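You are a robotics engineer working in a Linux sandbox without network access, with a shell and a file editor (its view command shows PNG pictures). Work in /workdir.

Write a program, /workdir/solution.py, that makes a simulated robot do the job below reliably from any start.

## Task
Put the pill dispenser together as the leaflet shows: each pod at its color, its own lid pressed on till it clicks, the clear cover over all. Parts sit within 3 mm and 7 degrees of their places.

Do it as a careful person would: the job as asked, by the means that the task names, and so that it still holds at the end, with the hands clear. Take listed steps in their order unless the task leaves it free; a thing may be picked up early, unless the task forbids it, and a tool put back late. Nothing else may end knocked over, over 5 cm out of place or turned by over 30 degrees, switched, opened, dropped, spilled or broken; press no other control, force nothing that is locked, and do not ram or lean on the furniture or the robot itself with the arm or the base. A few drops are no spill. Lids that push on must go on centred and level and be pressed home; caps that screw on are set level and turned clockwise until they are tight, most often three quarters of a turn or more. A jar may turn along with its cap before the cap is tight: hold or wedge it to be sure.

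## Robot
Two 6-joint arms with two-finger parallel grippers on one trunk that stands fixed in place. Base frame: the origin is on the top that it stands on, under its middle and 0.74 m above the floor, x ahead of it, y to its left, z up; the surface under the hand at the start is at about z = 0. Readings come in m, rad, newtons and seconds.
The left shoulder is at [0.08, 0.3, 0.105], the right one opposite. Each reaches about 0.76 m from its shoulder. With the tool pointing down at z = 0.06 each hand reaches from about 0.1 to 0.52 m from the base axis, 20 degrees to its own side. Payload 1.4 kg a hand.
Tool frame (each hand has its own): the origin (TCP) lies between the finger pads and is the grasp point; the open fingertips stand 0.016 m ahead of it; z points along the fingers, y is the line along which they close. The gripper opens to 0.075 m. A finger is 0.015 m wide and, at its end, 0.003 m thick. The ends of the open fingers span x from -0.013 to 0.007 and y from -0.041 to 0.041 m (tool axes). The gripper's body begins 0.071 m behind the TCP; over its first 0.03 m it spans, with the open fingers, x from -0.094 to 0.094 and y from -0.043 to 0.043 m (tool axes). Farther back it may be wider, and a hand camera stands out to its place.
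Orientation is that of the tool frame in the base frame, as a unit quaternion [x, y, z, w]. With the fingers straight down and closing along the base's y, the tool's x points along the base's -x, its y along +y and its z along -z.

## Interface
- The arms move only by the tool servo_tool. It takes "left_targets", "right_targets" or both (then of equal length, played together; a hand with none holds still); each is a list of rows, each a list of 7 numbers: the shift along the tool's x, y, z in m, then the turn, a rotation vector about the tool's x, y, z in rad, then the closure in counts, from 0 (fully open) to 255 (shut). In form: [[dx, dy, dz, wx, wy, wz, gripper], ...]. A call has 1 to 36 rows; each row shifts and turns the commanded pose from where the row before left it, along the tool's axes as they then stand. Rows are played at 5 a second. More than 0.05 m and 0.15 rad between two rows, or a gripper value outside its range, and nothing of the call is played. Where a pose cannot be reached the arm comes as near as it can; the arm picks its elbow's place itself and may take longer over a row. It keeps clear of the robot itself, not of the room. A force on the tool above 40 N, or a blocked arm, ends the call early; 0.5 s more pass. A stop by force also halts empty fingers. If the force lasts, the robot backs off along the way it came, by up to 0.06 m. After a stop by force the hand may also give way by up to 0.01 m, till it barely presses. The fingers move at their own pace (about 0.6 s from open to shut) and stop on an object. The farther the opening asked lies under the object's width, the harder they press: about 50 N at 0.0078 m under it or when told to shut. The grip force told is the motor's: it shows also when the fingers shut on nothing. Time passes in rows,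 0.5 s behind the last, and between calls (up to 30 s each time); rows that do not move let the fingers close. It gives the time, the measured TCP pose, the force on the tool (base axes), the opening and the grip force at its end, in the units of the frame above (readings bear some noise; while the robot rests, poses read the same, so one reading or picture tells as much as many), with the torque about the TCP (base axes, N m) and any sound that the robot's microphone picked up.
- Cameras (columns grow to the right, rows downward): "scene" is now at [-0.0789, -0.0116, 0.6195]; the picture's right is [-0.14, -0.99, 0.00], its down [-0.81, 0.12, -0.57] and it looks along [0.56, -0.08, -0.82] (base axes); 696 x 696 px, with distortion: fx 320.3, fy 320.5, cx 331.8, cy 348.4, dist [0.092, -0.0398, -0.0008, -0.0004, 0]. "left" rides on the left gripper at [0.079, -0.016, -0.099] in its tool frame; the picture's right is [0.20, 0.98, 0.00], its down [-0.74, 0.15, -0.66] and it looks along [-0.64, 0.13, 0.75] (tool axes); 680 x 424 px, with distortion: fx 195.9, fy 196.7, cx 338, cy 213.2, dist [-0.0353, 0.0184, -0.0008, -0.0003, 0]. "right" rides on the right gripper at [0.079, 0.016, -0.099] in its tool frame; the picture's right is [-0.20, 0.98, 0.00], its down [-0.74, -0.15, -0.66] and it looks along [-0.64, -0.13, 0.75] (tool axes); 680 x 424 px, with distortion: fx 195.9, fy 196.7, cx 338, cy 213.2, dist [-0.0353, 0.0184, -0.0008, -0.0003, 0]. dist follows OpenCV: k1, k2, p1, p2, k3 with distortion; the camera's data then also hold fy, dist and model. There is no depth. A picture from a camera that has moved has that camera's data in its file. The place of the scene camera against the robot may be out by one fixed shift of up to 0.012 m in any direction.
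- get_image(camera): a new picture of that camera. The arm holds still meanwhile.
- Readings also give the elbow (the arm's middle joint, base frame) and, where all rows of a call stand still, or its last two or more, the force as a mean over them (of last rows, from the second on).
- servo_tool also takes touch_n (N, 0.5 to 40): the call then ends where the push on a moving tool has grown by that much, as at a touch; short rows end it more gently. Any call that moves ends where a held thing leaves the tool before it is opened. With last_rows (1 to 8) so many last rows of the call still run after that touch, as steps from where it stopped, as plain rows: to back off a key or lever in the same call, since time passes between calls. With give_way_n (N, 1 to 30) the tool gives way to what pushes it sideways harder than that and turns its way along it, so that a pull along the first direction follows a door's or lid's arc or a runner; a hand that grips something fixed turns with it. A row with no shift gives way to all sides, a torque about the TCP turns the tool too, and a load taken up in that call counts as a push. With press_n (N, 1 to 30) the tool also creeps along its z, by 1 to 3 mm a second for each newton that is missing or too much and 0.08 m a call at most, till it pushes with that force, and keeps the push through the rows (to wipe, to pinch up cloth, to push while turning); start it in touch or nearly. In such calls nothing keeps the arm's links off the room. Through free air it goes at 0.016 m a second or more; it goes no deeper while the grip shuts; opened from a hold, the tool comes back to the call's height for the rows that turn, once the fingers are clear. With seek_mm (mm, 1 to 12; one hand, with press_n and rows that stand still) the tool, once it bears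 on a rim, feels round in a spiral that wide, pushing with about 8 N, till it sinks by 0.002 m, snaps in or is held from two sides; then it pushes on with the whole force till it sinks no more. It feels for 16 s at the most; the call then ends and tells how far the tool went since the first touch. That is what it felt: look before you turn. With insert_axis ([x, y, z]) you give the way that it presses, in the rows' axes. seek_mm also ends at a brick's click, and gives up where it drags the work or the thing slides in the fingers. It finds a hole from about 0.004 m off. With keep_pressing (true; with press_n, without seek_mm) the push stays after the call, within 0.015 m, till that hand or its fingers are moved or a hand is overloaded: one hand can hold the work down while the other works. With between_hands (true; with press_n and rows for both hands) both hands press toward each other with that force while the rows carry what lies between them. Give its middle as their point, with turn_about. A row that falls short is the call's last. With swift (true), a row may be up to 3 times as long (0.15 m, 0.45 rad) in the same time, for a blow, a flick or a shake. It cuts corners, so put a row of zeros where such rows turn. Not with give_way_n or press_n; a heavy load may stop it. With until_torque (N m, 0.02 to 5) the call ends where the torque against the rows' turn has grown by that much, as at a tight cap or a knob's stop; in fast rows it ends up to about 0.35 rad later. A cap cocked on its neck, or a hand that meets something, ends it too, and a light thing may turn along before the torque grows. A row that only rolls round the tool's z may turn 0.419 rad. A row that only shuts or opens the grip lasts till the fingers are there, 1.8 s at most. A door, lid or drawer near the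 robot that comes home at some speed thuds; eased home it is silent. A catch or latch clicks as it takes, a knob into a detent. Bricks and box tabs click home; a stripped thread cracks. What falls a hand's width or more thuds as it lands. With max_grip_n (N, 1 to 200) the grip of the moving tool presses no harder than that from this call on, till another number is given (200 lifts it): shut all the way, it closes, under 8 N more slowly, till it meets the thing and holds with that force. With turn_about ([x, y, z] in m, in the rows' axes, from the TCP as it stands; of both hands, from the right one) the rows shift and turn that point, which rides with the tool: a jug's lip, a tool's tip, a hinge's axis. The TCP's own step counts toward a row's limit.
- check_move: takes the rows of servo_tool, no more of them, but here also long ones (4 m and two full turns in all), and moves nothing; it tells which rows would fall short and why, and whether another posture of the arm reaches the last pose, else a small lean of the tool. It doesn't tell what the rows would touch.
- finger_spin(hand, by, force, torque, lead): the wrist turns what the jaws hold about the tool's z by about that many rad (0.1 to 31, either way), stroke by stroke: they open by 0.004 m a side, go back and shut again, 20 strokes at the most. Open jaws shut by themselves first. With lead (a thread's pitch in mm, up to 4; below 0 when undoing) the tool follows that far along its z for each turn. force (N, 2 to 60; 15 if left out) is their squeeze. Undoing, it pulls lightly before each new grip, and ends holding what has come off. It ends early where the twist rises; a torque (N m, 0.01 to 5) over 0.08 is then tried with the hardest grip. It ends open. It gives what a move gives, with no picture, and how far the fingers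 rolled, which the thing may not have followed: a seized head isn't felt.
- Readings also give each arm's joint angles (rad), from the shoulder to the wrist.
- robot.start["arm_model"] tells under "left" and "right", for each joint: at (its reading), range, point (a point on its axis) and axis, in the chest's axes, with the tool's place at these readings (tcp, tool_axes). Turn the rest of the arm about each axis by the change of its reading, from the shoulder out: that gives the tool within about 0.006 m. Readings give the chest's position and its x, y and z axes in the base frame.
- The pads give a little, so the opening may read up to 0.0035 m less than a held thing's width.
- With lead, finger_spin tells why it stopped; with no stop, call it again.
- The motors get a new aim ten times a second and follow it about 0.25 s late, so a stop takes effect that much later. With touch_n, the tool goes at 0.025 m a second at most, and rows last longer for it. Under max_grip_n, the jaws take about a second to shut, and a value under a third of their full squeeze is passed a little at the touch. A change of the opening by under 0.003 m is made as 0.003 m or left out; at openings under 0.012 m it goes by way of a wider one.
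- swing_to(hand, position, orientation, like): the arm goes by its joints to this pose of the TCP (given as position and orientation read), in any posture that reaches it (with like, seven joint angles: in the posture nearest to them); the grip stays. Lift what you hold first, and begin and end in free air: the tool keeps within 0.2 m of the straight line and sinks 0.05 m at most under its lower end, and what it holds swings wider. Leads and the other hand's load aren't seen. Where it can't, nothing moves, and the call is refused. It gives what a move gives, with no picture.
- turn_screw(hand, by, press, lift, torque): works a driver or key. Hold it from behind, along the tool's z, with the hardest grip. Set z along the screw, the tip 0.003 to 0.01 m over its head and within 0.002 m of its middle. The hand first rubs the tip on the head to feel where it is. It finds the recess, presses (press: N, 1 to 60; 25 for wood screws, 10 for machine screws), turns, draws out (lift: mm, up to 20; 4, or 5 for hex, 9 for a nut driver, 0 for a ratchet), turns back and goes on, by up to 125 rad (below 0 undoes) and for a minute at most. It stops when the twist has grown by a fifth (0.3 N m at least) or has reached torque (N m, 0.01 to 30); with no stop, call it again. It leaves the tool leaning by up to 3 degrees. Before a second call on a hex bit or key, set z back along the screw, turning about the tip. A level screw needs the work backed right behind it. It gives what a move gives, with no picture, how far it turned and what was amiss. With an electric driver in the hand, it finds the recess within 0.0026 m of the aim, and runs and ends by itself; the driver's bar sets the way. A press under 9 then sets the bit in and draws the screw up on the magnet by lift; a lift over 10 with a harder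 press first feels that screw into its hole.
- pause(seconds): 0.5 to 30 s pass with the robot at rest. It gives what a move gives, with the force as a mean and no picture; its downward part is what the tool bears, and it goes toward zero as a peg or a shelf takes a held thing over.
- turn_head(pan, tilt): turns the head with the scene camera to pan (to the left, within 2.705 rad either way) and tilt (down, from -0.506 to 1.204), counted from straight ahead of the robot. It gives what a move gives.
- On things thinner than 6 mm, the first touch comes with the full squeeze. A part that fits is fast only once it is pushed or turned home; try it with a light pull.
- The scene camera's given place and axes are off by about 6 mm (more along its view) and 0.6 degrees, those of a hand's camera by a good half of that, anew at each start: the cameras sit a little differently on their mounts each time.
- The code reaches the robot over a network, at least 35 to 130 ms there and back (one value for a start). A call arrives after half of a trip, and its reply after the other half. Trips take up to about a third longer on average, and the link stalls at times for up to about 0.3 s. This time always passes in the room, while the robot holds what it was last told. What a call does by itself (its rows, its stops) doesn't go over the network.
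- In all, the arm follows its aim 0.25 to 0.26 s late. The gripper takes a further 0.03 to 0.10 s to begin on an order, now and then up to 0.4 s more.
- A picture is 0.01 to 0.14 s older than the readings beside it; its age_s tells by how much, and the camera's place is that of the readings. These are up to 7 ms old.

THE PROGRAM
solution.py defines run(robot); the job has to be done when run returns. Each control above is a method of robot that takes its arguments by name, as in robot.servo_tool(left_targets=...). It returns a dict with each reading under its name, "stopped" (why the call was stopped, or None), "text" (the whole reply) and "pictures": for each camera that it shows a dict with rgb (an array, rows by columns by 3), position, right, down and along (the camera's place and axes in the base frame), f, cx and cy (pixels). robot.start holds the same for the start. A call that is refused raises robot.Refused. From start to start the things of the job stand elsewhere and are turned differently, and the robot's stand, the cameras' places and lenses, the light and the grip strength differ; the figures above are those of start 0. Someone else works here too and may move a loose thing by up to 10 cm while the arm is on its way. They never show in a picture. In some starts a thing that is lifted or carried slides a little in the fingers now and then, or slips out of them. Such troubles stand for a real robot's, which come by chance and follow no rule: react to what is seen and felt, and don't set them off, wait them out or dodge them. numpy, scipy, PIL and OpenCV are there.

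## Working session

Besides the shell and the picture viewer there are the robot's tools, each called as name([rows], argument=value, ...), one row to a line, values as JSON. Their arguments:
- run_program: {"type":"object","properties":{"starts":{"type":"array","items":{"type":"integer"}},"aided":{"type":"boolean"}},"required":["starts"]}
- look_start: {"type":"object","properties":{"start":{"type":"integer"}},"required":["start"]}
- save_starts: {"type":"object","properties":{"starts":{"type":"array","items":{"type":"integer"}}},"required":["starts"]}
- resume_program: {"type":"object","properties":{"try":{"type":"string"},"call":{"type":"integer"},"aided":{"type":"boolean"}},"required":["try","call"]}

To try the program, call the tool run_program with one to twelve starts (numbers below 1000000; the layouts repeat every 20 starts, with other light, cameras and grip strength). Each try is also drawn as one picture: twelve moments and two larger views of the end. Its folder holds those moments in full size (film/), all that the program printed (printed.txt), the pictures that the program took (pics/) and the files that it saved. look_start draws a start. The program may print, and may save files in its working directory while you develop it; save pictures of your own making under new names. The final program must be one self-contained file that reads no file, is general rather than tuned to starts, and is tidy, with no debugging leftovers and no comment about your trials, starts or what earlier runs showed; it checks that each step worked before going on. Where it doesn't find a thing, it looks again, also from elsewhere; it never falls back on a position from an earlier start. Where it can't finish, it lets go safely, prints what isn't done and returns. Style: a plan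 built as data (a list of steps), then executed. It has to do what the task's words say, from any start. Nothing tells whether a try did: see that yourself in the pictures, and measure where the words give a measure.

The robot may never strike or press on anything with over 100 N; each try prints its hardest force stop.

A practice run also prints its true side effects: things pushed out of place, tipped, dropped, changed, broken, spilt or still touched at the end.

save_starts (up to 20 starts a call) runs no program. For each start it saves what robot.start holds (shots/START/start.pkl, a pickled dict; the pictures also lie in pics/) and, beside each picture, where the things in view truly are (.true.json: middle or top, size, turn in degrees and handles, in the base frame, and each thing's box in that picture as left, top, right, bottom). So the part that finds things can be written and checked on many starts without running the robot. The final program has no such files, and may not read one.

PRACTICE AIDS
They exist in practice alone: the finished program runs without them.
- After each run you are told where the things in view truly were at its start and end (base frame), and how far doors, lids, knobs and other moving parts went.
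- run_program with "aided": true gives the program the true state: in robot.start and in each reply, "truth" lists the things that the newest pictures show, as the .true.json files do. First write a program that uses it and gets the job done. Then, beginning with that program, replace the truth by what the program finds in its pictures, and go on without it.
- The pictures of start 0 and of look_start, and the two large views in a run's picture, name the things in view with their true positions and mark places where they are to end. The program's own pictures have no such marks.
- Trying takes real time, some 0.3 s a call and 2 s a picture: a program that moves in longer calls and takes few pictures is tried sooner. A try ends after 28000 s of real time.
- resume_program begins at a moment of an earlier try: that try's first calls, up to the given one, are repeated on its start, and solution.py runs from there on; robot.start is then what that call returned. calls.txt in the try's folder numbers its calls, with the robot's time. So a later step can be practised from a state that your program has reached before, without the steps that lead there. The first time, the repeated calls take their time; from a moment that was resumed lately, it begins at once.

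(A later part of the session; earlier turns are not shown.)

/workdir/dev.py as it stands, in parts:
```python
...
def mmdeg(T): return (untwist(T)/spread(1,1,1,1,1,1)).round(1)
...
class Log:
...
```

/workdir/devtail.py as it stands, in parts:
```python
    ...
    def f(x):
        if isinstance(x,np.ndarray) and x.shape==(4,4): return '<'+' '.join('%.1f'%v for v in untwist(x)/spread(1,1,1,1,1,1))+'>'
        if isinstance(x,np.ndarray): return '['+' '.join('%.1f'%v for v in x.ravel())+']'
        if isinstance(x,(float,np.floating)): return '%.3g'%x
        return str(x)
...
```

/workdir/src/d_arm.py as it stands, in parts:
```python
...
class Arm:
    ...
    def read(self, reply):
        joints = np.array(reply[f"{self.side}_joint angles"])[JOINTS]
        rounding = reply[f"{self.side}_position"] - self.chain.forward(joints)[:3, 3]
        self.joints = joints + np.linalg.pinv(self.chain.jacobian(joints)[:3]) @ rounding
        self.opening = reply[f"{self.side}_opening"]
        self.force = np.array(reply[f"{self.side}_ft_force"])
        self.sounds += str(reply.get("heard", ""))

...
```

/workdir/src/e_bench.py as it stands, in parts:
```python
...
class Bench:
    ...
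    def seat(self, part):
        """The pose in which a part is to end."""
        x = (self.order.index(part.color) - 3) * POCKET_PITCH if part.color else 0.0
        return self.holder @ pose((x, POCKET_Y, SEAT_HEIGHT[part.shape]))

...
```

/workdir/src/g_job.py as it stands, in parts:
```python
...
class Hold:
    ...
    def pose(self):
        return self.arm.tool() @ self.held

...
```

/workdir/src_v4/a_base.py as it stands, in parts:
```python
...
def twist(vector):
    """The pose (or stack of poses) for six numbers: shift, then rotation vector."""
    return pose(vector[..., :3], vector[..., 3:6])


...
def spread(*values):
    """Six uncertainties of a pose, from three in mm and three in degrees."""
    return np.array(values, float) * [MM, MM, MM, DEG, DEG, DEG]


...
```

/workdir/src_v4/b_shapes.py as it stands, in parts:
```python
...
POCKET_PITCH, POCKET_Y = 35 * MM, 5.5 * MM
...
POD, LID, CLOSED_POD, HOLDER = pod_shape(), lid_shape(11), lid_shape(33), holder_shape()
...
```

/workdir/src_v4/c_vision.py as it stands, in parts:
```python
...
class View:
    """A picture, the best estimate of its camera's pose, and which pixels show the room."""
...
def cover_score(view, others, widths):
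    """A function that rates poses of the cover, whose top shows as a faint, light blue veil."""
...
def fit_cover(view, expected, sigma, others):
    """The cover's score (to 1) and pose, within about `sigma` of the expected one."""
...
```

run_program(starts=[43,48,44,46,47,49,50,51], aided=true)

```text
start 43: the program ran to its end; ended at 700 s after 523 calls; force stops 0; side effects: none; picture: runs/021_start43/film.png
truly, at the start (base frame, m): red pill pod middle [0.367, 0.121, 0.017], turned -125.0 degrees; orange pill pod middle [0.17, 0.009, 0.011], turned -26.0 degrees; yellow pill pod middle [0.455, 0.161, 0.017], turned -71.0 degrees; green pill pod middle [0.338, 0.197, 0.017], turned -95.0 degrees; teal pill pod middle [0.481, 0.077, 0.017], turned -34.0 degrees; blue pill pod middle [0.26, 0.149, 0.017], turned 114.0 degrees; purple pill pod middle [0.377, 0.065, 0.017], turned -91.0 degrees; dispenser cover middle [0.47, -0.099, 0.023], turned -107.0 degrees; red pod lid middle [0.28, -0.363, 0.009], turned 145.0 degrees; orange pod lid middle [0.451, -0.284, 0.009], turned 73.0 degrees; yellow pod lid middle [0.348, -0.308, 0.009], turned 76.0 degrees; green pod lid middle [0.438, -0.407, 0.009], turned -28.0 degrees; teal pod lid middle [0.21, -0.224, 0.008], turned -27.0 degrees; blue pod lid middle [0.355, -0.369, 0.009], turned -90.0 degrees; purple pod lid middle [0.318, -0.442, 0.009], turned 80.0 degrees; pill pod board middle [0.368, -0.12, 0.0], turned -93.0 degrees
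truly, at the end (base frame, m): red pill pod middle [0.338, -0.015, 0.029], turned -93.0 degrees; orange pill pod middle [0.337, -0.05, 0.029], turned 87.0 degrees; yellow pill pod middle [0.335, -0.084, 0.029], turned -93.0 degrees; green pill pod middle [0.333, -0.119, 0.029], turned -93.0 degrees; teal pill pod middle [0.331, -0.154, 0.029], turned -93.0 degrees; blue pill pod middle [0.329, -0.188, 0.029], turned 87.0 degrees; purple pill pod middle [0.328, -0.223, 0.029], turned -93.0 degrees; dispenser cover middle [0.333, -0.12, 0.035], turned -93.0 degrees; red pod lid middle [0.338, -0.015, 0.043], turned -93.0 degrees; orange pod lid middle [0.337, -0.05, 0.043], turned -93.0 degrees; yellow pod lid middle [0.335, -0.084, 0.043], turned -93.0 degrees; green pod lid middle [0.333, -0.119, 0.043], turned -92.0 degrees; teal pod lid middle [0.331, -0.154, 0.043], turned -93.0 degrees; blue pod lid middle [0.329, -0.188, 0.043], turned -93.0 degrees; purple pod lid middle [0.328, -0.223, 0.043], turned -92.0 degrees; coral towel middle [0.298, -0.652, 0.019], its own corners [[0.264, -0.537, 0.003], [0.22, -0.643, 0.004], [0.194, -0.761, 0.005], [0.294, -0.558, 0.04]], 29% lying open
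purple lid: it has shifted in the fingers
The pill dispenser is assembled.

start 48: the program ran to its end; ended at 596 s after 452 calls; force stops 1, the hardest at 41 N; side effects: none; picture: runs/021_start48/film.png
truly, at the start (base frame, m): red pill pod middle [0.309, 0.571, 0.017], turned 88.0 degrees; orange pill pod middle [0.169, 0.405, 0.017], turned 157.0 degrees; yellow pill pod middle [0.403, 0.548, 0.017], turned 173.0 degrees; green pill pod middle [0.238, 0.592, 0.017], turned 68.0 degrees; teal pill pod middle [0.389, 0.483, 0.017], turned -146.0 degrees; blue pill pod middle [0.004, 0.481, 0.011], turned -164.0 degrees; purple pill pod middle [0.307, 0.481, 0.017], turned -148.0 degrees; dispenser cover middle [0.429, 0.262, 0.023], turned 84.0 degrees; red pod lid middle [0.243, 0.02, 0.009], turned -89.0 degrees; orange pod lid middle [0.397, 0.074, 0.009], turned -47.0 degrees; yellow pod lid middle [0.309, 0.099, 0.009], turned -120.0 degrees; green pod lid middle [0.419, -0.008, 0.009], turned 173.0 degrees; teal pod lid middle [0.193, 0.075, 0.009], turned 2.0 degrees; blue pod lid middle [0.321, 0.012, 0.009], turned -71.0 degrees; purple pod lid middle [0.292, -0.042, 0.009], turned -91.0 degrees; coral towel middle [0.309, -0.262, 0.019], its own corners [[0.262, -0.151, 0.003], [0.23, -0.261, 0.004], [0.218, -0.382, 0.005], [0.295, -0.169, 0.04]], 29% lying open
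truly, at the end (base frame, m): red pill pod middle [0.275, 0.377, 0.029], turned 94.0 degrees; orange pill pod middle [0.277, 0.343, 0.029], turned 94.0 degrees; yellow pill pod middle [0.279, 0.308, 0.029], turned 94.0 degrees; green pill pod middle [0.282, 0.273, 0.029], turned 94.0 degrees; teal pill pod middle [0.284, 0.239, 0.029], turned -86.0 degrees; blue pill pod middle [0.286, 0.204, 0.029], turned -86.0 degrees; purple pill pod middle [0.288, 0.17, 0.029], turned 94.0 degrees; dispenser cover middle [0.281, 0.274, 0.035], turned 94.0 degrees; red pod lid middle [0.275, 0.377, 0.043], turned -86.0 degrees; orange pod lid middle [0.277, 0.343, 0.043], turned -87.0 degrees; yellow pod lid middle [0.279, 0.308, 0.043], turned -86.0 degrees; green pod lid middle [0.282, 0.273, 0.043], turned -87.0 degrees; teal pod lid middle [0.284, 0.239, 0.043], turned -87.0 degrees; blue pod lid middle [0.286, 0.204, 0.043], turned -87.0 degrees; purple pod lid middle [0.288, 0.17, 0.043], turned -86.0 degrees; pill pod holder middle [0.277, 0.273, 0.013], turned -86.0 degrees
The pill dispenser is assembled.

start 44: the program ran to its end; ended at 802 s after 589 calls; force stops 0; side effects: none; picture: runs/021_start44/film.png
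truly, at the start (base frame, m): red pill pod middle [0.331, 0.157, 0.012], turned 101.0 degrees; orange pill pod middle [0.242, 0.047, 0.012], turned -77.0 degrees; yellow pill pod middle [0.418, 0.196, 0.012], turned 35.0 degrees; green pill pod middle [0.244, 0.229, 0.012], turned -2.0 degrees; teal pill pod middle [0.428, 0.063, 0.012], turned 132.0 degrees; blue pill pod middle [0.156, 0.08, 0.009], turned -148.0 degrees; purple pill pod middle [0.327, 0.073, 0.012], turned -83.0 degrees; dispenser cover middle [0.429, -0.103, 0.018], turned -85.0 degrees; red pod lid middle [0.278, -0.368, 0.003], turned -88.0 degrees; orange pod lid middle [0.451, -0.286, 0.003], turned -80.0 degrees; yellow pod lid middle [0.362, -0.295, 0.003], turned -91.0 degrees; green pod lid middle [0.426, -0.38, 0.003], turned -177.0 degrees; teal pod lid middle [0.191, -0.221, 0.001], turned -11.0 degrees; blue pod lid middle [0.37, -0.38, 0.003], turned 30.0 degrees; purple pod lid middle [0.343, -0.468, 0.002], turned 120.0 degrees; pill pod board middle [0.344, -0.111, -0.005], turned -85.0 degrees
truly, at the end (base frame, m): red pill pod middle [0.3, -0.011, 0.024], turned 96.0 degrees; orange pill pod middle [0.303, -0.046, 0.024], turned -84.0 degrees; yellow pill pod middle [0.306, -0.08, 0.024], turned -84.0 degrees; green pill pod middle [0.309, -0.114, 0.024], turned -83.0 degrees; teal pill pod middle [0.313, -0.149, 0.024], turned 96.0 degrees; blue pill pod middle [0.316, -0.183, 0.024], turned 96.0 degrees; purple pill pod middle [0.319, -0.218, 0.024], turned -84.0 degrees; dispenser cover middle [0.31, -0.113, 0.03], turned -85.0 degrees; red pod lid middle [0.3, -0.011, 0.037], turned -84.0 degrees; orange pod lid middle [0.303, -0.046, 0.037], turned -84.0 degrees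; yellow pod lid middle [0.306, -0.08, 0.037], turned -84.0 degrees; green pod lid middle [0.309, -0.114, 0.037], turned -83.0 degrees; teal pod lid middle [0.313, -0.149, 0.037], turned -84.0 degrees; blue pod lid middle [0.316, -0.183, 0.037], turned -84.0 degrees; purple pod lid middle [0.319, -0.218, 0.037], turned -84.0 degrees; coral towel middle [0.353, -0.647, 0.013], its own corners [[0.302, -0.539, -0.002], [0.274, -0.65, -0.002], [0.265, -0.77, -0.001], [0.335, -0.555, 0.034]], 29% lying open
blue pod: stopped in row 5 (right hand): the held thing left the tool; the commanded pose is now the measured one
purple lid: stopped in row 12 (right hand): the held thing left the tool; the commanded pose is now the measured one
The pill dispenser is assembled.

start 46: the program ran to its end; ended at 687 s after 502 calls; force stops 0; side effects: none; picture: runs/021_start46/film.png
truly, at the start (base frame, m): red pill pod middle [0.283, 0.227, 0.016], turned -80.0 degrees; orange pill pod middle [0.207, 0.159, 0.016], turned -140.0 degrees; yellow pill pod middle [0.366, 0.298, 0.016], turned 166.0 degrees; green pill pod middle [0.251, 0.308, 0.016], turned -83.0 degrees; teal pill pod middle [0.406, 0.201, 0.016], turned -75.0 degrees; blue pill pod middle [0.108, 0.17, 0.01], turned 127.0 degrees; purple pill pod middle [0.317, 0.187, 0.016], turned -79.0 degrees; dispenser cover middle [0.431, 0.018, 0.022], turned -81.0 degrees; red pod lid middle [0.299, -0.257, 0.008], turned -84.0 degrees; orange pod lid middle [0.466, -0.164, 0.008], turned -76.0 degrees; yellow pod lid middle [0.377, -0.178, 0.008], turned -87.0 degrees; green pod lid middle [0.454, -0.235, 0.008], turned -177.0 degrees; teal pod lid middle [0.204, -0.169, 0.005], turned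 -119.0 degrees; blue pod lid middle [0.388, -0.242, 0.008], turned -78.0 degrees; purple pod lid middle [0.346, -0.349, 0.008], turned -156.0 degrees; coral towel middle [0.392, -0.531, 0.018], its own corners [[0.334, -0.426, 0.002], [0.313, -0.538, 0.003], [0.313, -0.659, 0.004], [0.368, -0.439, 0.039]], 29% lying open
truly, at the end (base frame, m): red pill pod middle [0.296, 0.102, 0.028], turned -81.0 degrees; orange pill pod middle [0.302, 0.067, 0.028], turned -81.0 degrees; yellow pill pod middle [0.307, 0.032, 0.028], turned 99.0 degrees; green pill pod middle [0.313, -0.002, 0.028], turned -81.0 degrees; teal pill pod middle [0.318, -0.035, 0.028], turned -81.0 degrees; blue pill pod middle [0.324, -0.07, 0.028], turned 100.0 degrees; purple pill pod middle [0.33, -0.104, 0.028], turned -80.0 degrees; dispenser cover middle [0.313, -0.002, 0.034], turned -81.0 degrees; red pod lid middle [0.296, 0.102, 0.042], turned -81.0 degrees; orange pod lid middle [0.302, 0.067, 0.042], turned -80.0 degrees; yellow pod lid middle [0.307, 0.032, 0.042], turned -81.0 degrees; green pod lid middle [0.313, -0.002, 0.042], turned -80.0 degrees; teal pod lid middle [0.318, -0.035, 0.042], turned -81.0 degrees; blue pod lid middle [0.324, -0.07, 0.042], turned -80.0 degrees; purple pod lid middle [0.33, -0.104, 0.042], turned -80.0 degrees; coral towel middle [0.392, -0.531, 0.018], its own corners [[0.334, -0.426, 0.002], [0.313, -0.538, 0.003], [0.313, -0.659, 0.004], [0.368, -0.439, 0.039]], 29% lying open
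The pill dispenser is assembled.

start 47: the program ran to its end; ended at 636 s after 557 calls; force stops 0; side effects: none; picture: runs/021_start47/film.png
truly, at the start (base frame, m): red pill pod middle [0.3, 0.299, 0.014], turned 94.0 degrees; orange pill pod middle [0.119, 0.185, 0.008], turned -14.0 degrees; yellow pill pod middle [0.385, 0.318, 0.014], turned -144.0 degrees; green pill pod middle [0.229, 0.324, 0.014], turned -59.0 degrees; teal pill pod middle [0.39, 0.233, 0.014], turned -77.0 degrees; blue pill pod middle [0.17, 0.282, 0.014], turned 3.0 degrees; purple pill pod middle [0.301, 0.222, 0.014], turned -81.0 degrees; dispenser cover middle [0.387, 0.063, 0.02], turned 96.0 degrees; red pod lid middle [0.245, -0.227, 0.006], turned -146.0 degrees; orange pod lid middle [0.411, -0.144, 0.006], turned -109.0 degrees; yellow pod lid middle [0.328, -0.155, 0.006], turned 176.0 degrees; green pod lid middle [0.452, -0.239, 0.006], turned 80.0 degrees; teal pod lid middle [0.098, -0.153, 0.0], turned 179.0 degrees; blue pod lid middle [0.387, -0.223, 0.006], turned -163.0 degrees; purple pod lid middle [0.315, -0.279, 0.006], turned -88.0 degrees; coral towel middle [0.344, -0.498, 0.016], its own corners [[0.29, -0.39, 0.0], [0.265, -0.502, 0.0], [0.259, -0.622, 0.001], [0.324, -0.405, 0.037]], 29% lying open
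truly, at the end (base frame, m): red pill pod middle [0.275, 0.138, 0.026], turned 96.0 degrees; orange pill pod middle [0.28, 0.103, 0.026], turned -83.0 degrees; yellow pill pod middle [0.284, 0.069, 0.026], turned 97.0 degrees; green pill pod middle [0.287, 0.034, 0.026], turned -83.0 degrees; teal pill pod middle [0.291, 0.001, 0.026], turned -83.0 degrees; blue pill pod middle [0.296, -0.035, 0.026], turned -83.0 degrees; purple pill pod middle [0.3, -0.069, 0.026], turned -83.0 degrees; dispenser cover middle [0.288, 0.035, 0.032], turned 97.0 degrees; red pod lid middle [0.275, 0.138, 0.04], turned -84.0 degrees; orange pod lid middle [0.28, 0.103, 0.04], turned -83.0 degrees; yellow pod lid middle [0.284, 0.069, 0.04], turned -83.0 degrees; green pod lid middle [0.287, 0.034, 0.04], turned -83.0 degrees; teal pod lid middle [0.291, 0.001, 0.04], turned -83.0 degrees; blue pod lid middle [0.296, -0.035, 0.04], turned -82.0 degrees; purple pod lid middle [0.3, -0.069, 0.04], turned -82.0 degrees; coral towel middle [0.344, -0.498, 0.016], its own corners [[0.29, -0.39, 0.0], [0.265, -0.502, 0.0], [0.259, -0.622, 0.001], [0.324, -0.405, 0.037]], 29% lying open
The pill dispenser is assembled.

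start 49: the program ran to its end; ended at 1545 s after 1024 calls; force stops 1, the hardest at 44 N; side effects: none; picture: runs/021_start49/film.png
truly, at the start (base frame, m): red pill pod middle [0.348, 0.327, 0.018], turned 120.0 degrees; orange pill pod middle [0.23, 0.191, 0.018], turned -90.0 degrees; yellow pill pod middle [0.404, 0.27, 0.018], turned -82.0 degrees; green pill pod middle [0.253, 0.34, 0.018], turned 162.0 degrees; teal pill pod middle [0.41, 0.205, 0.018], turned -79.0 degrees; blue pill pod middle [0.158, 0.287, 0.018], turned 153.0 degrees; purple pill pod middle [0.351, 0.221, 0.018], turned -88.0 degrees; dispenser cover middle [0.419, 0.021, 0.024], turned -85.0 degrees; red pod lid middle [0.25, -0.244, 0.01], turned -148.0 degrees; orange pod lid middle [0.417, -0.146, 0.01], turned -130.0 degrees; yellow pod lid middle [0.349, -0.171, 0.01], turned -91.0 degrees; green pod lid middle [0.414, -0.23, 0.01], turned 159.0 degrees; teal pod lid middle [0.068, -0.097, 0.004], turned 82.0 degrees; blue pod lid middle [0.355, -0.235, 0.01], turned -82.0 degrees; purple pod lid middle [0.299, -0.326, 0.01], turned 105.0 degrees; coral towel middle [0.335, -0.523, 0.02], its own corners [[0.286, -0.413, 0.004], [0.256, -0.524, 0.005], [0.246, -0.644, 0.006], [0.319, -0.43, 0.041]], 29% lying open
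truly, at the end (base frame, m): red pill pod middle [0.358, 0.127, 0.023], turned 103.0 degrees; orange pill pod middle [0.294, 0.081, 0.03], turned -85.0 degrees; yellow pill pod middle [0.297, 0.047, 0.03], turned -85.0 degrees; green pill pod middle [0.299, 0.011, 0.03], turned 95.0 degrees; teal pill pod middle [0.303, -0.024, 0.03], turned -85.0 degrees; blue pill pod middle [0.305, -0.058, 0.03], turned 95.0 degrees; purple pill pod middle [0.308, -0.093, 0.03], turned -85.0 degrees; dispenser cover middle [0.432, 0.036, 0.032], turned -87.0 degrees; red pod lid middle [0.358, 0.127, 0.01], turned -77.0 degrees; orange pod lid middle [0.294, 0.081, 0.044], turned -85.0 degrees; yellow pod lid middle [0.297, 0.047, 0.044], turned -85.0 degrees; green pod lid middle [0.299, 0.011, 0.044], turned -85.0 degrees; teal pod lid middle [0.303, -0.024, 0.044], turned -85.0 degrees; blue pod lid middle [0.305, -0.058, 0.044], turned -86.0 degrees; purple pod lid middle [0.308, -0.093, 0.044], turned -85.0 degrees; coral towel middle [0.335, -0.523, 0.02], its own corners [[0.286, -0.413, 0.004], [0.256, -0.524, 0.005], [0.246, -0.644, 0.006], [0.319, -0.43, 0.041]], 29% lying open
orange lid: a finger came down on something
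yellow lid: it is no longer where it was
yellow lid: it is no longer where it was
yellow lid: it is no longer where it was
teal lid: it has shifted in the fingers
blue lid: the blue lid is not on its seat
purple lid: it has shifted in the fingers
cover: it does not go onto its seat
cover: the fingers did not close on it squarely
cover: the fingers did not close on it squarely
cover: the fingers did not close on it squarely
cover: the fingers did not close on it squarely
cover: the fingers did not close on it squarely
cover: the fingers did not close on it squarely
cover: the fingers did not close on it squarely
cover: the fingers did not close on it squarely
cover: the fingers did not close on it squarely
cover: the fingers did not close on it squarely
cover: the fingers did not close on it squarely
cover: the fingers did not close on it squarely
cover: the fingers did not close on it squarely
cover: the fingers did not close on it squarely
cover: the fingers did not close on it squarely
cover: the fingers did not close on it squarely
cover: the fingers did not close on it squarely
Not done: put the cover over all (it could not be seated)

start 50: the program ran to its end; ended at 833 s after 745 calls; force stops 0; side effects: none; picture: runs/021_start50/film.png
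truly, at the start (base frame, m): red pill pod middle [0.29, 0.341, 0.02], turned -172.0 degrees; orange pill pod middle [0.122, 0.23, 0.018], turned 50.0 degrees; yellow pill pod middle [0.368, 0.312, 0.02], turned -79.0 degrees; green pill pod middle [0.237, 0.352, 0.02], turned 34.0 degrees; teal pill pod middle [0.377, 0.248, 0.02], turned -76.0 degrees; blue pill pod middle [0.149, 0.305, 0.02], turned -85.0 degrees; purple pill pod middle [0.313, 0.241, 0.02], turned 7.0 degrees; dispenser cover middle [0.398, 0.064, 0.026], turned -82.0 degrees; red pod lid middle [0.259, -0.208, 0.011], turned -85.0 degrees; orange pod lid middle [0.451, -0.101, 0.011], turned -23.0 degrees; yellow pod lid middle [0.383, -0.135, 0.011], turned -147.0 degrees; green pod lid middle [0.411, -0.202, 0.011], turned -82.0 degrees; teal pod lid middle [0.203, -0.131, 0.011], turned -12.0 degrees; blue pod lid middle [0.348, -0.196, 0.011], turned -79.0 degrees; purple pod lid middle [0.303, -0.257, 0.011], turned -138.0 degrees; coral towel middle [0.346, -0.484, 0.022], its own corners [[0.29, -0.378, 0.006], [0.267, -0.49, 0.006], [0.263, -0.61, 0.007], [0.324, -0.392, 0.042]], 29% lying open
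truly, at the end (base frame, m): red pill pod middle [0.264, 0.151, 0.032], turned -82.0 degrees; orange pill pod middle [0.269, 0.117, 0.032], turned -82.0 degrees; yellow pill pod middle [0.274, 0.081, 0.032], turned -82.0 degrees; green pill pod middle [0.279, 0.047, 0.032], turned -82.0 degrees; teal pill pod middle [0.284, 0.014, 0.032], turned -82.0 degrees; blue pill pod middle [0.289, -0.022, 0.032], turned -82.0 degrees; purple pill pod middle [0.293, -0.055, 0.032], turned -82.0 degrees; dispenser cover middle [0.278, 0.048, 0.038], turned -82.0 degrees; red pod lid middle [0.264, 0.151, 0.046], turned -82.0 degrees; orange pod lid middle [0.269, 0.117, 0.046], turned -82.0 degrees; yellow pod lid middle [0.274, 0.081, 0.046], turned -82.0 degrees; green pod lid middle [0.279, 0.047, 0.046], turned -82.0 degrees; teal pod lid middle [0.284, 0.014, 0.046], turned -82.0 degrees; blue pod lid middle [0.289, -0.022, 0.046], turned -82.0 degrees; purple pod lid middle [0.293, -0.055, 0.046], turned -82.0 degrees; coral towel middle [0.346, -0.484, 0.022], its own corners [[0.29, -0.378, 0.006], [0.267, -0.49, 0.006], [0.263, -0.61, 0.007], [0.324, -0.392, 0.042]], 29% lying open
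red pod: it has shifted in the fingers
blue pod: it lies out of reach
green lid: it has shifted in the fingers
The pill dispenser is assembled.

start 51: the program ran to its end; ended at 698 s after 537 calls; force stops 0; side effects: none; picture: runs/021_start51/film.png
truly, at the start (base frame, m): red pill pod middle [0.347, 0.201, 0.012], turned -92.0 degrees; orange pill pod middle [0.199, 0.164, 0.012], turned 90.0 degrees; yellow pill pod middle [0.437, 0.192, 0.012], turned -93.0 degrees; green pill pod middle [0.309, 0.271, 0.012], turned -98.0 degrees; teal pill pod middle [0.407, 0.136, 0.012], turned 57.0 degrees; blue pill pod middle [0.161, 0.246, 0.006], turned -81.0 degrees; purple pill pod middle [0.34, 0.137, 0.012], turned -94.0 degrees; dispenser cover middle [0.416, -0.05, 0.018], turned 93.0 degrees; red pod lid middle [0.206, -0.287, 0.003], turned -99.0 degrees; orange pod lid middle [0.392, -0.241, 0.003], turned -91.0 degrees; yellow pod lid middle [0.302, -0.231, 0.003], turned -102.0 degrees; green pod lid middle [0.353, -0.347, 0.003], turned 147.0 degrees; teal pod lid middle [0.139, -0.223, 0.001], turned -174.0 degrees; blue pod lid middle [0.296, -0.296, 0.003], turned -93.0 degrees; purple pod lid middle [0.244, -0.356, 0.003], turned -101.0 degrees; pill pod board middle [0.321, -0.047, -0.005], turned -96.0 degrees
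truly, at the end (base frame, m): red pill pod middle [0.297, 0.059, 0.024], turned -96.0 degrees; orange pill pod middle [0.293, 0.024, 0.024], turned 84.0 degrees; yellow pill pod middle [0.289, -0.01, 0.024], turned -96.0 degrees; green pill pod middle [0.286, -0.045, 0.024], turned -96.0 degrees; teal pill pod middle [0.282, -0.079, 0.024], turned 84.0 degrees; blue pill pod middle [0.278, -0.114, 0.024], turned -96.0 degrees; purple pill pod middle [0.274, -0.148, 0.024], turned -96.0 degrees; dispenser cover middle [0.286, -0.044, 0.03], turned 84.0 degrees; red pod lid middle [0.297, 0.059, 0.038], turned -96.0 degrees; orange pod lid middle [0.293, 0.024, 0.038], turned -96.0 degrees; yellow pod lid middle [0.289, -0.01, 0.038], turned -96.0 degrees; green pod lid middle [0.286, -0.045, 0.038], turned -96.0 degrees; teal pod lid middle [0.282, -0.079, 0.038], turned -96.0 degrees; blue pod lid middle [0.278, -0.114, 0.038], turned -96.0 degrees; purple pod lid middle [0.274, -0.148, 0.038], turned -96.0 degrees; coral towel middle [0.224, -0.575, 0.014], its own corners [[0.196, -0.459, -0.002], [0.146, -0.562, -0.002], [0.114, -0.678, -0.001], [0.225, -0.481, 0.034]], 29% lying open
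yellow lid: it has shifted in the fingers
The pill dispenser is assembled.
```

```bash
cd /workdir && python3 st.py '021*' | head -6; python3 q4.py '021*'; grep -c WIDE runs/021*/notes.txt | tr '\n' ' '; grep -m1 -A45 "plan cover" runs/021*start49/notes.txt | cut -c1-130
```

```text
pod left 48 looks 3.4 landings [(1, 42), (2, 5), (3, 1)]
pod right 8 looks 2.9 landings [(1, 8)]
lid left 12 looks 3.2 landings [(1, 11), (2, 1)]
lid right 45 looks 3.9 landings [(0, 1), (1, 29), (2, 11), (3, 1), (4, 3)]
cover left 5 looks 7.8 landings [(1, 4), (8, 1)]
cover right 3 looks 4.3 landings [(1, 3)]
021 43  true [ 4 -2 63] -1.0 err [-2.4 -0.1  1.1] 0.4 blind [-2.5  0.8  1.4] s0.79 | last [-2.1 -0.1 -0.1]
021 44  true [ 2 -1 65] 0.7 err [ 0.2 -0.4  0.4] 0.0 blind [ 0.1 -0.8  0.7] s0.74 | last [-0.3 -0.1 -0.2]
021 46  true [-1 -5 64] -0.3 err [-1.8 -0.1 -0.1] -0.3 blind [-1.9  1.5  0.2] s0.84 | last [-1.2  0.  -0.9]
021 47  true [-1 -2 64] -0.7 err [ 0.3 -0.3  0.8] 0.3 blind [-0.3  1.   1. ] s0.64 | last [0.  0.  0.9]
021 48  true [-2 -4 63] -0.7 err [ 0.3  0.2 -1. ] -0.1 blind [ 0.6 -0.  -0.7] s0.67 | last [ 0.9 -0.7 -1.2]
021 49  true [-1 -2 50] -0.6 err [ 0.6  0.5 13.9] -0.2 blind [-0.   2.  14.3] s0.72 | last [ 0.6  0.5 12.8]
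021 50  true [-1 -1 64] -1.1 err [ 1.7 -0.5  0.6] 0.6 blind [1.4 0.9 1.3] s0.72 | last [2.7 0.1 3. ]
021 51  true [-1 -1 61] 1.1 err [0.8 0.4 1.9] -0.4 blind [1.6 0.8 2.1] s0.71 | last [ 0.2 -0.1  1.6]
runs/021_start43/notes.txt:8 runs/021_start44/notes.txt:8 runs/021_start46/notes.txt:9 runs/021_start47/notes.txt:8 runs/021_start48/notes.txt:8 runs/021_start49/notes.txt:12 runs/021_start50/notes.txt:8 runs/021_start51/notes.txt:10 #727 plan cover left 0 0.056 0.075 0 direct
#729 sight cover 0.702 <419.3 31.1 0.6 0.0 0.0 -83.8> 
#731 sight cover 0.713 <418.3 29.9 0.9 0.0 0.0 -84.0> 
#732 at grasp <0.2 2.0 -1.8 0.0 -0.1 0.2> [-0.9 -0.3 1.3]
#733 gripped 55.9 <-0.0 0.0 -1.8 0.0 0.1 0.0>
#736 holder left 0.723 193 <-0.7 1.5 0.4 0.0 0.1 0.2>
#736 miss <-0.6 -1.4 63.9 -0.3 0.2 -0.8> T[298, 12, 86] -86.0 1
#738 holder left 0.646 157 <0.1 0.1 0.6 0.0 0.0 0.0>
#738 miss <-0.6 1.1 51.4 -0.2 0.1 -0.5> T[301, 12, 74] -86.0 1
#740 holder left 0.607 150 <0.1 0.1 0.4 0.0 0.1 0.1>
#740 miss <-0.6 -0.2 50.6 -0.2 0.1 -0.7> T[300, 12, 73] -86.0 1
#742 holder left 0.695 107 <0.2 -0.8 0.2 -0.1 0.0 -0.2>
#742 miss <-0.4 0.6 14.8 -0.0 -0.0 -0.3> T[300, 12, 38] -86.0 1
#743 press 2 [-3.1 0.4 9.2] [1.2 -2.1 26.8] 
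#747 holder left 0.66 101 <0.2 -0.7 0.3 -0.1 -0.0 -0.2>
#747 miss <1.2 -0.2 14.8 -0.0 0.1 0.1> T[299, 11, 38] -85.0 1
#749 holder left 0.658 106 <-0.2 -0.2 0.0 -0.1 0.1 -0.0>
#749 miss <0.6 1.3 14.1 0.0 -0.0 0.0> T[301, 11, 37] -85.0 0
#750 press 2 [-2.2 0.4 9.0] [3.0 -2.6 29.5] 
#754 holder left 0.658 106 <-0.2 -0.7 0.1 -0.0 0.1 -0.1>
#754 miss <0.7 0.6 14.0 -0.1 0.1 0.1> T[300, 11, 37] -85.0 1
#755 press 2 [-0.4 -0.1 8.9] [2.2 -3.7 28.2] 
#759 holder left 0.627 101 <-0.2 -1.1 0.2 -0.0 0.1 -0.2>
#759 miss <0.7 0.2 12.7 0.0 0.2 0.1> T[300, 11, 36] -85.0 0
#761 holder left 0.646 95 <0.0 -0.7 0.3 -0.0 -0.0 -0.0>
#761 miss <-1.0 -0.3 12.7 -0.0 0.3 0.2> T[299, 12, 36] -85.0 0
#762 press 2 [-3.5 -1.0 8.9] [2.9 -3.6 28.2] 
#766 holder left 0.68 100 <-0.0 -0.7 -0.1 -0.0 0.0 -0.2>
#766 miss <0.1 -0.1 13.5 0.1 0.3 0.2> T[299, 12, 37] -85.0 0
#768 holder left 0.629 100 <-0.3 -0.2 -0.1 -0.0 0.0 -0.1>
#768 miss <-0.1 0.6 13.5 0.2 0.3 0.2> T[300, 12, 37] -85.0 0
#769 press 2 [-1.0 0.0 9.5] [1.8 -2.3 27.9] 
#773 holder left 0.62 98 <-0.0 -0.2 0.1 -0.1 -0.0 -0.1>
#773 miss <0.4 0.4 13.6 0.1 0.1 0.1> T[300, 11, 37] -85.0 0
#775 holder left 0.619 96 <-0.1 -0.5 0.3 -0.0 0.1 -0.1>
#775 miss <1.4 -0.2 13.1 0.1 0.0 0.1> T[299, 10, 37] -85.0 0
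#776 press 2 [-0.2 -0.6 8.8] [2.0 -2.1 28.1] 
#780 holder left 0.709 95 <0.3 -0.7 0.4 -0.1 -0.1 -0.2>
#780 miss <1.2 -0.4 12.6 0.4 0.3 0.1> T[299, 10, 36] -85.0 0
#782 holder left 0.711 91 <-0.4 0.1 0.5 -0.0 0.0 -0.0>
#782 miss <-1.3 -0.4 12.4 0.5 0.3 0.2> T[299, 13, 36] -85.0 0
#783 press 2 [-2.8 -2.3 8.5] [2.0 -4.0 29.1] 
#787 holder left 0.711 96 <0.3 -0.5 0.4 -0.0 -0.0 -0.1>
#787 miss <-0.9 -0.3 13.8 0.3 0.2 0.2> T[299, 13, 37] -85.0 0
#789 holder left 0.683 95 <-0.3 -0.3 0.3 -0.0 0.1 -0.1>
#789 miss <0.5 -0.6 12.6 0.4 -0.0 0.1> T[299, 11, 36] -85.0 0
```

```bash
cd /workdir && cat mont.py | head -20; sed -n '/^def cover_score/,/^def label_votes/p' src/c_vision.py; sed -n '/^def drift/,/^def holder_score/p' src/c_vision.py; cat > c1.py <<'E'
exec(open('dev.py').read())
C=pickle.load(open('covers.pkl','rb'))
ims=[C['runs/021_start%d'%s][k]['pic']['rgb'] for s in(49,47) for k in (0,3)]
im=np.vstack([np.hstack(ims[:2]),np.hstack(ims[2:])]); cv2.imwrite('v/c1.png',im[...,::-1])
print(len(C)); print([(k[5:],int(v[0]['true'][2]-v[0]['est'][2])) for k,v in C.items() if abs(v[0]['true'][2]-v[0]['est'][2])>4.5])
E
python3 c1.py
```

```text
import sys,pickle,numpy as np,cv2
def mont(ims,cols,fn):
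    ims=list(ims); ims+=[ims[0]*0]*(-len(ims)%cols)
    cv2.imwrite(fn,np.vstack([np.hstack(ims[i:i+cols]) for i in range(0,len(ims),cols)])[:,:,::-1])
def cover_score(view, others, widths):
    """A function that rates poses of the cover, whose top shows as a faint, light blue veil."""
    soft = np.log(cv2.GaussianBlur(view.rgb, (0, 0), 0.6) + 10)
    blue = cv2.GaussianBlur(soft[..., 2] - soft[..., 0], (0, 0), 1.0)
    veil = soft[..., 1:].mean(2) + 2 * blue
    clear = cv2.erode(view.without(others) * (view.saturation < 0.35), np.ones((5, 5)))
    inside, outside = (np.concatenate([border(127 + way * w, 28 + way * w, 40, 24) for w in widths])
                       for way in (-1, 1))
    sides = np.eye(4)[np.tile([0, 1] * 24 + [2] * 12 + [3] * 12, len(widths))]

    def score(poses):
        first, second = view.project(carry(poses, inside)), view.project(carry(poses, outside))
        seen = sample(clear, first) * sample(clear, second)
        votes = np.maximum(np.tanh((sample(veil, first) - sample(veil, second)) / 0.06), -0.2)
        votes += np.clip(sample(blue, first) / 0.05, -1, 0)
        return ((votes * seen) @ sides / np.maximum(seen @ sides, 0.4 * sides.sum(0))).mean(1)

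    return score


def fit_cover(view, expected, sigma, others):
    """The cover's score (to 1) and pose, within about `sigma` of the expected one."""
    veil = cover_score(view, others, (0.8, 2, 4.5))

    def score(poses):
        shifts = (inv(expected) @ poses)[:, :3, 3] / (sigma[:3] + 1e-6)
        return veil(poses) - 0.004 * (shifts ** 2).sum(1)

    return search(score, scatter(np.tile(expected, (3000, 1, 1)), sigma), sigma / 3)[::-1]


def label_votes(view, holder):
def drift(before, after, outline):
    """How many pixels a thing has moved between two pictures, and how alike it looks (to 1)."""
    mask = np.zeros(before.gray.shape, np.float32)
    cv2.fillConvexPoly(mask, np.round(outline).astype(np.int32), 1)
    mask = cv2.erode(mask * before.clear, np.ones((7, 7)))
    first, second = (np.tanh(8 * np.log(gray / cv2.GaussianBlur(gray, (0, 0), 1.8)))
                     for gray in (before.gray + 8, after.gray + 8))
    x, y, width, height = cv2.boundingRect(mask.astype(np.uint8))
    reach, window = 14, np.s_[y:y + height, x:x + width]
    around = np.pad(second, reach)[y:y + height + 2 * reach, x:x + width + 2 * reach]
    likeness = cv2.matchTemplate(around, first[window], cv2.TM_CCOEFF_NORMED, mask=mask[window])
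    fine = cv2.resize(np.nan_to_num(likeness), None, fx=5, fy=5, interpolation=cv2.INTER_CUBIC)
    _, best, _, spot = cv2.minMaxLoc(fine)
    return (np.array(spot) - 2) / 5 - reach, best


# ---------------------------------------------------------------- finding things

def border(half_x, half_y, z, count):
    """Points along the sides of a rectangle in mm, `count` on each long side."""
    long_sides = [(x, y, z) for x in np.linspace(-120, 120, count) for y in (-half_y, half_y)]
    ends = [(x, y, z) for x in (-half_x, half_x) for y in np.linspace(-22, 22, count // 2)]
    return np.array(long_sides + ends) * MM


LABEL_POINTS = np.array([(35 * k + x, y, 12.3) for k in range(-3, 4)
                         for x in (-12.5, 0, 12.5) for y in (-34, -27)]) * MM


def holder_score(view):
30
[('015_start6', -7), ('017_start17', 4), ('021_start49', -13)]
```

View /workdir/v/c1.png

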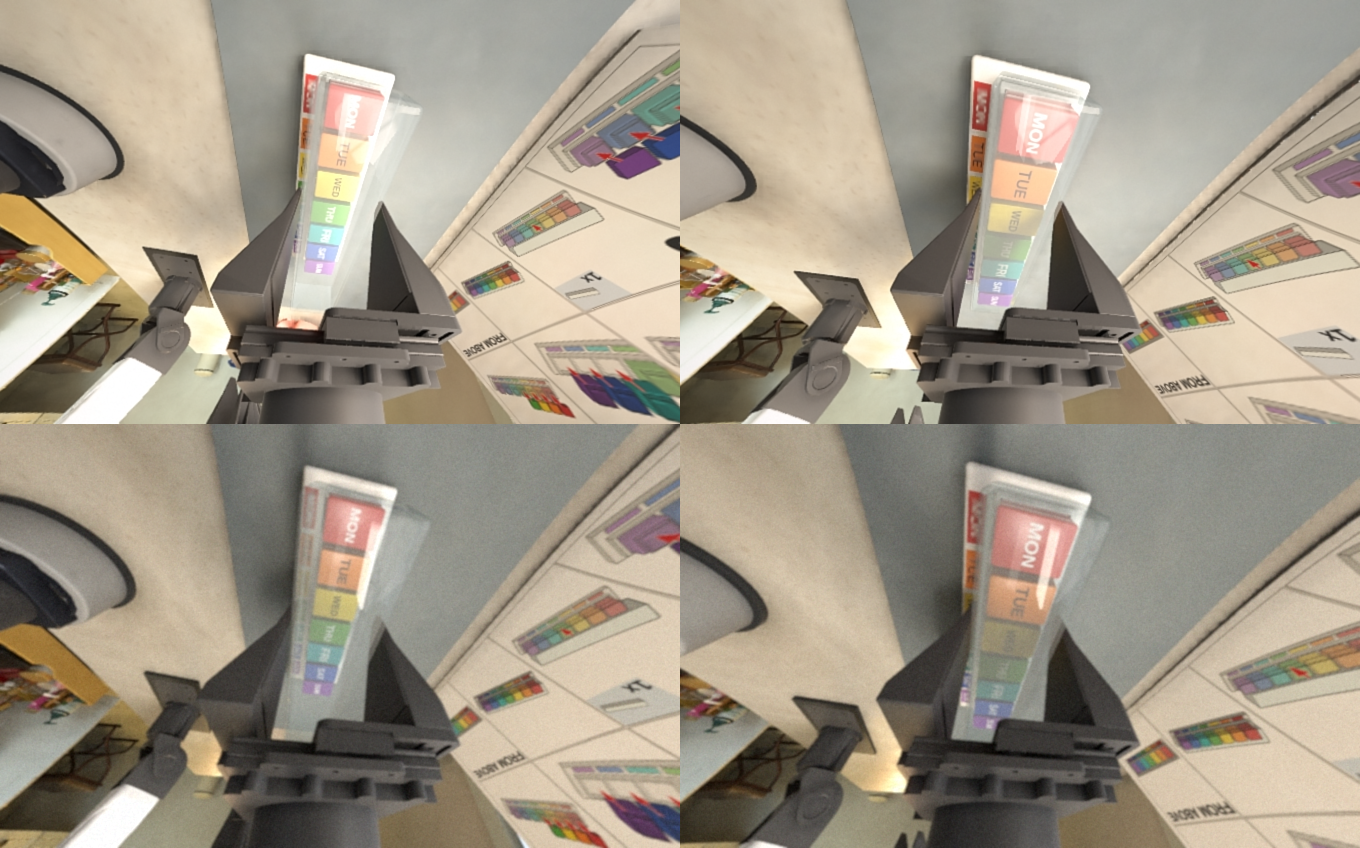

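```bash
cd /workdir && cat tv.py; python3 tv.py 021_start49 'dispenser cover' 729 737 1; python3 - <<'E'
exec(open('dev.py').read())
L=Log('021_start49')
for n in range(731,737):
    nm,k,o=L.log[n-1]; print(n,nm,list(o.get('pictures',{})),len(o.get('truth',[])),o.get('left_position'),o.get('left_opening'),o.get('left_grip_force'),o.get('left_ft_force'),o.get('left_ft_torque'))
E
sed -n '/^#790/,$p' runs/021*start49/notes.txt | grep -v "^#[0-9]* holder" | head -34 | cut -c1-140
```

```text
# tv.py run name from to : truth trace of a thing + tool
exec(open('dev.py').read())
L=Log(sys.argv[1]); last=None
for n in range(int(sys.argv[3]),int(sys.argv[4])+1):
    nm,k,o=L.log[n-1]
    if nm=='servo_tool':
        s='left' if 'left_targets' in k else 'right'
        if len(sys.argv)>5: print(n,s,len(k[s+'_targets']),np.round(np.array(o[s+'_position'])*1e3),np.round(o[s+'_ft_force']),round(o[s+'_opening']*1e3),o.get('heard',''))
    for t in o.get('truth',[]):
        if sys.argv[2] in t['name']:
            c=(tuple(round(x*1e3) for x in t['centre']),t.get('yaw'),t.get('tilt'))
            if c!=last: print('   ',n,t['name'],c)
            last=c
    729 dispenser cover ((420, 22, 24), -85.0, 0)
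730 left 4 [412.  74.  70.] [-1.  1.  0.] 75 
732 left 6 [413.  71.  38.] [-1. -0.  1.] 75 
733 left 3 [413.  71.  38.] [2. 0. 4.] 56 
    733 dispenser cover ((421, 21, 24), -86.0, 0)
734 left 12 [416.  70. 119.] [-6.  5. -4.] 56 
    734 dispenser cover ((425, 20, 92), -85.0, 1)
735 left 9 [290.  60. 114.] [ 4. -4.  1.] 56 
    735 dispenser cover ((298, 12, 86), -86.0, 1)
737 left 7 [291.  59. 101.] [ 2. -2.  1.] 56 
    737 dispenser cover ((301, 12, 74), -86.0, 1)
731 get_image ['left'] 16 None None None None None
732 servo_tool [] 16 [0.4133, 0.0714, 0.0382] 0.075 0.0 [-0.9, -0.3, 1.3] [0.01, 0.04, -0.02]
733 servo_tool [] 16 [0.4129, 0.0712, 0.0382] 0.0559 53.6 [1.5, 0.1, 4.5] [-0.19, -0.1, -0.01]
734 servo_tool [] 16 [0.4158, 0.0703, 0.119] 0.0559 53.8 [-6.3, 5.2, -4.1] [-0.03, -0.08, 0.02]
735 servo_tool [] 16 [0.2897, 0.0596, 0.1138] 0.0559 54.0 [4.0, -4.4, 0.7] [0.06, 0.03, -0.04]
736 get_image ['left'] 16 None None None None None
#790 press 2 [-1.6 -1.4 8.5] [3.2 -3.2 29.8] 
#792 TROUBLE cover it does not go onto its seat
#795 REPLY servo_tool stopped in row 6 (left hand): the force on the tool passed its limit at 44 N (the readings are from after the stop); t
#800 cover from head 0.67 <444.7 40.8 -1.5 0.0 0.0 -76.7>
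#802 plan cover left 0 0.056 0.075 0 direct
#804 sight cover 0.457 <440.1 47.5 0.8 0.0 0.0 -82.4> 
#806 sight cover 0.463 <439.1 46.4 1.2 0.0 0.0 -82.9> 
#807 at grasp <1.9 -0.6 2.9 0.9 1.2 -0.7> [1.0 -0.7 0.4]
#808 gripped 35.6 <2.4 0.0 4.0 0.0 -1.2 -0.0>
#811 TROUBLE cover the fingers did not close on it squarely
#813 cover from head 0.693 <437.8 49.7 -1.5 0.0 0.0 -83.2>
#815 plan cover left 0 0.056 0.075 0 direct
#817 sight cover 0.63 <440.1 48.1 -0.3 0.0 0.0 -82.8> 
#819 sight cover 0.628 <439.9 48.1 -1.1 0.0 0.0 -82.8> 
#820 at grasp <1.8 -1.1 3.1 0.7 1.1 0.0> [0.7 -1.8 1.7]
#821 gripped 35.1 <2.4 0.0 5.1 0.0 -1.1 0.0>
#824 TROUBLE cover the fingers did not close on it squarely
#826 cover from head 0.69 <437.9 49.3 -1.5 0.0 0.0 -83.3>
#828 plan cover left 0 0.056 0.075 0.18 direct
#830 sight cover 0.634 <440.4 45.7 -0.1 0.0 0.0 -83.0> 
#832 sight cover 0.655 <438.9 44.7 -0.4 0.0 0.0 -83.1> 
#833 at grasp <1.6 -1.1 3.0 0.9 1.3 0.1> [2.6 0.1 0.2]
#834 gripped 35.3 <2.4 0.0 5.1 0.0 -1.2 -0.0>
#837 TROUBLE cover the fingers did not close on it squarely
#839 cover from head 0.682 <438.1 48.9 -1.5 0.0 0.0 -83.5>
#841 plan cover left 0.08 0.056 0.075 0.08 direct
#843 sight cover 0.628 <440.3 46.0 -0.7 0.0 0.0 -83.2> 
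#845 sight cover 0.614 <438.9 44.5 -1.2 0.0 0.0 -83.6> 
#846 at grasp <3.2 0.0 3.3 0.6 1.0 -0.6> [0.5 0.2 1.5]
#847 gripped 35.6 <3.2 0.0 4.7 0.0 -0.9 -0.0>
#850 TROUBLE cover the fingers did not close on it squarely
#852 cover from head 0.663 <438.6 48.3 -1.5 0.0 0.0 -83.5>
#854 plan cover left 0.08 0.056 0.075 0.26 direct
#856 sight cover 0.546 <441.6 43.7 -1.8 0.0 0.0 -83.4> 
```

```bash
cd /workdir && cat > c2.py <<'E'
exec(open('dev.py').read())
import re
C=pickle.load(open('covers.pkl','rb'))
for run,rows in C.items():
    r=rows[0]; f=r['f']
    v=View(r['pic'],f['expected']@inv(f['pose'])@f['cam'],f['wb']); v.clear=np.unpackbits(f['clear'])[:v.clear.size].reshape(v.clear.shape).astype('float32')
    H=f['expected']; seat=H@pose((0,POCKET_Y,.012)); est=seat@twist(r['est']*spread(1,1,1,1,1,1))
    oth=[(globals()[n],p) for n,p in f['others']]+[(HOLDER,H)]
    val,p=fit_cover(v,est,spread(*eval(sys.argv[1])),oth)
    v0=cover_score(v,oth,(.8,2,4.5))(est[None])[0]
    print(run[5:].ljust(12),'%.2f %.2f'%(v0,val),mmdeg(inv(est)@p)[[0,2,4]],'true',(r['true']-r['est'][:3])[[0,2]].round())
E
python3 c2.py 3,0.3,8,0,4,0
```

```text
015_start10  0.27 0.31 [-3.8 -9.5  6.4] true [ 0. -1.]
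015_start11  0.26 0.33 [  1.6 -10.4  -3.3] true [-0. -4.]
015_start14  0.28 0.31 [  3.7 -14.1  -6.7] true [ 0. -2.]
015_start4   0.24 0.32 [  0.3 -10.9  -3. ] true [ 0. -3.]
015_start6   0.14 0.29 [ 1.8 -2.7  3.6] true [ 0. -8.]
015_start7   0.25 0.27 [-1.  -4.9  2.2] true [ 1. -1.]
015_start8   0.27 0.27 [-0.   0.   0.5] true [0. 1.]
015_start9   0.26 0.32 [ -4.9 -11.6   6.7] true [2. 0.]
017_start13  0.26 0.28 [-0.4 -3.2  1.8] true [0. 1.]
017_start15  0.19 0.32 [-2.8 -8.   7.4] true [2. 3.]
017_start16  0.25 0.31 [-1.3 -9.7  4.1] true [ 2. -2.]
017_start17  0.23 0.34 [-1.9 -3.8  4.7] true [1. 5.]
017_start18  0.18 0.33 [ 2.7 -9.4 -5.6] true [-0. -0.]
017_start19  0.24 0.28 [ -3.1 -13.6   5.8] true [ 0. -3.]
020_start12  0.26 0.34 [  1.8 -11.2  -3.5] true [ 1. -4.]
020_start28  0.23 0.27 [-2.2 -4.   2.3] true [-0.  2.]
020_start40  0.29 0.34 [  2.5 -10.8  -3.8] true [ 2. -2.]
020_start41  0.30 0.36 [ 2.7 -9.2 -4.4] true [ 1. -2.]
020_start42  0.26 0.36 [  2.7 -11.1  -2.4] true [ 2. -2.]
020_start43  0.25 0.34 [  3.8 -12.2  -5.8] true [-1.  2.]
020_start45  0.27 0.31 [ -2.4 -11.6   5.2] true [ 1. -1.]
020_start48  0.23 0.27 [ 1.2 -7.   0.1] true [ 2. -1.]
021_start43  0.36 0.39 [ 1.3 -8.9 -2.6] true [ 2. -1.]
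021_start44  0.28 0.34 [ 2.5 -7.6 -5.9] true [-0. -0.]
021_start46  0.28 0.36 [ -2.7 -10.6   5.1] true [2. 0.]
021_start47  0.24 0.33 [ -2.6 -12.    6.4] true [-0. -1.]
021_start48  0.29 0.38 [ -5.8 -10.5   6.5] true [-0.  1.]
021_start49  0.18 0.35 [ -1.2 -16.4   2.7] true [ -1. -14.]
021_start50  0.31 0.32 [-1.7 -5.1  2.1] true [-2. -1.]
021_start51  0.33 0.37 [  4.8 -14.4  -7.4] true [-1. -2.]
```

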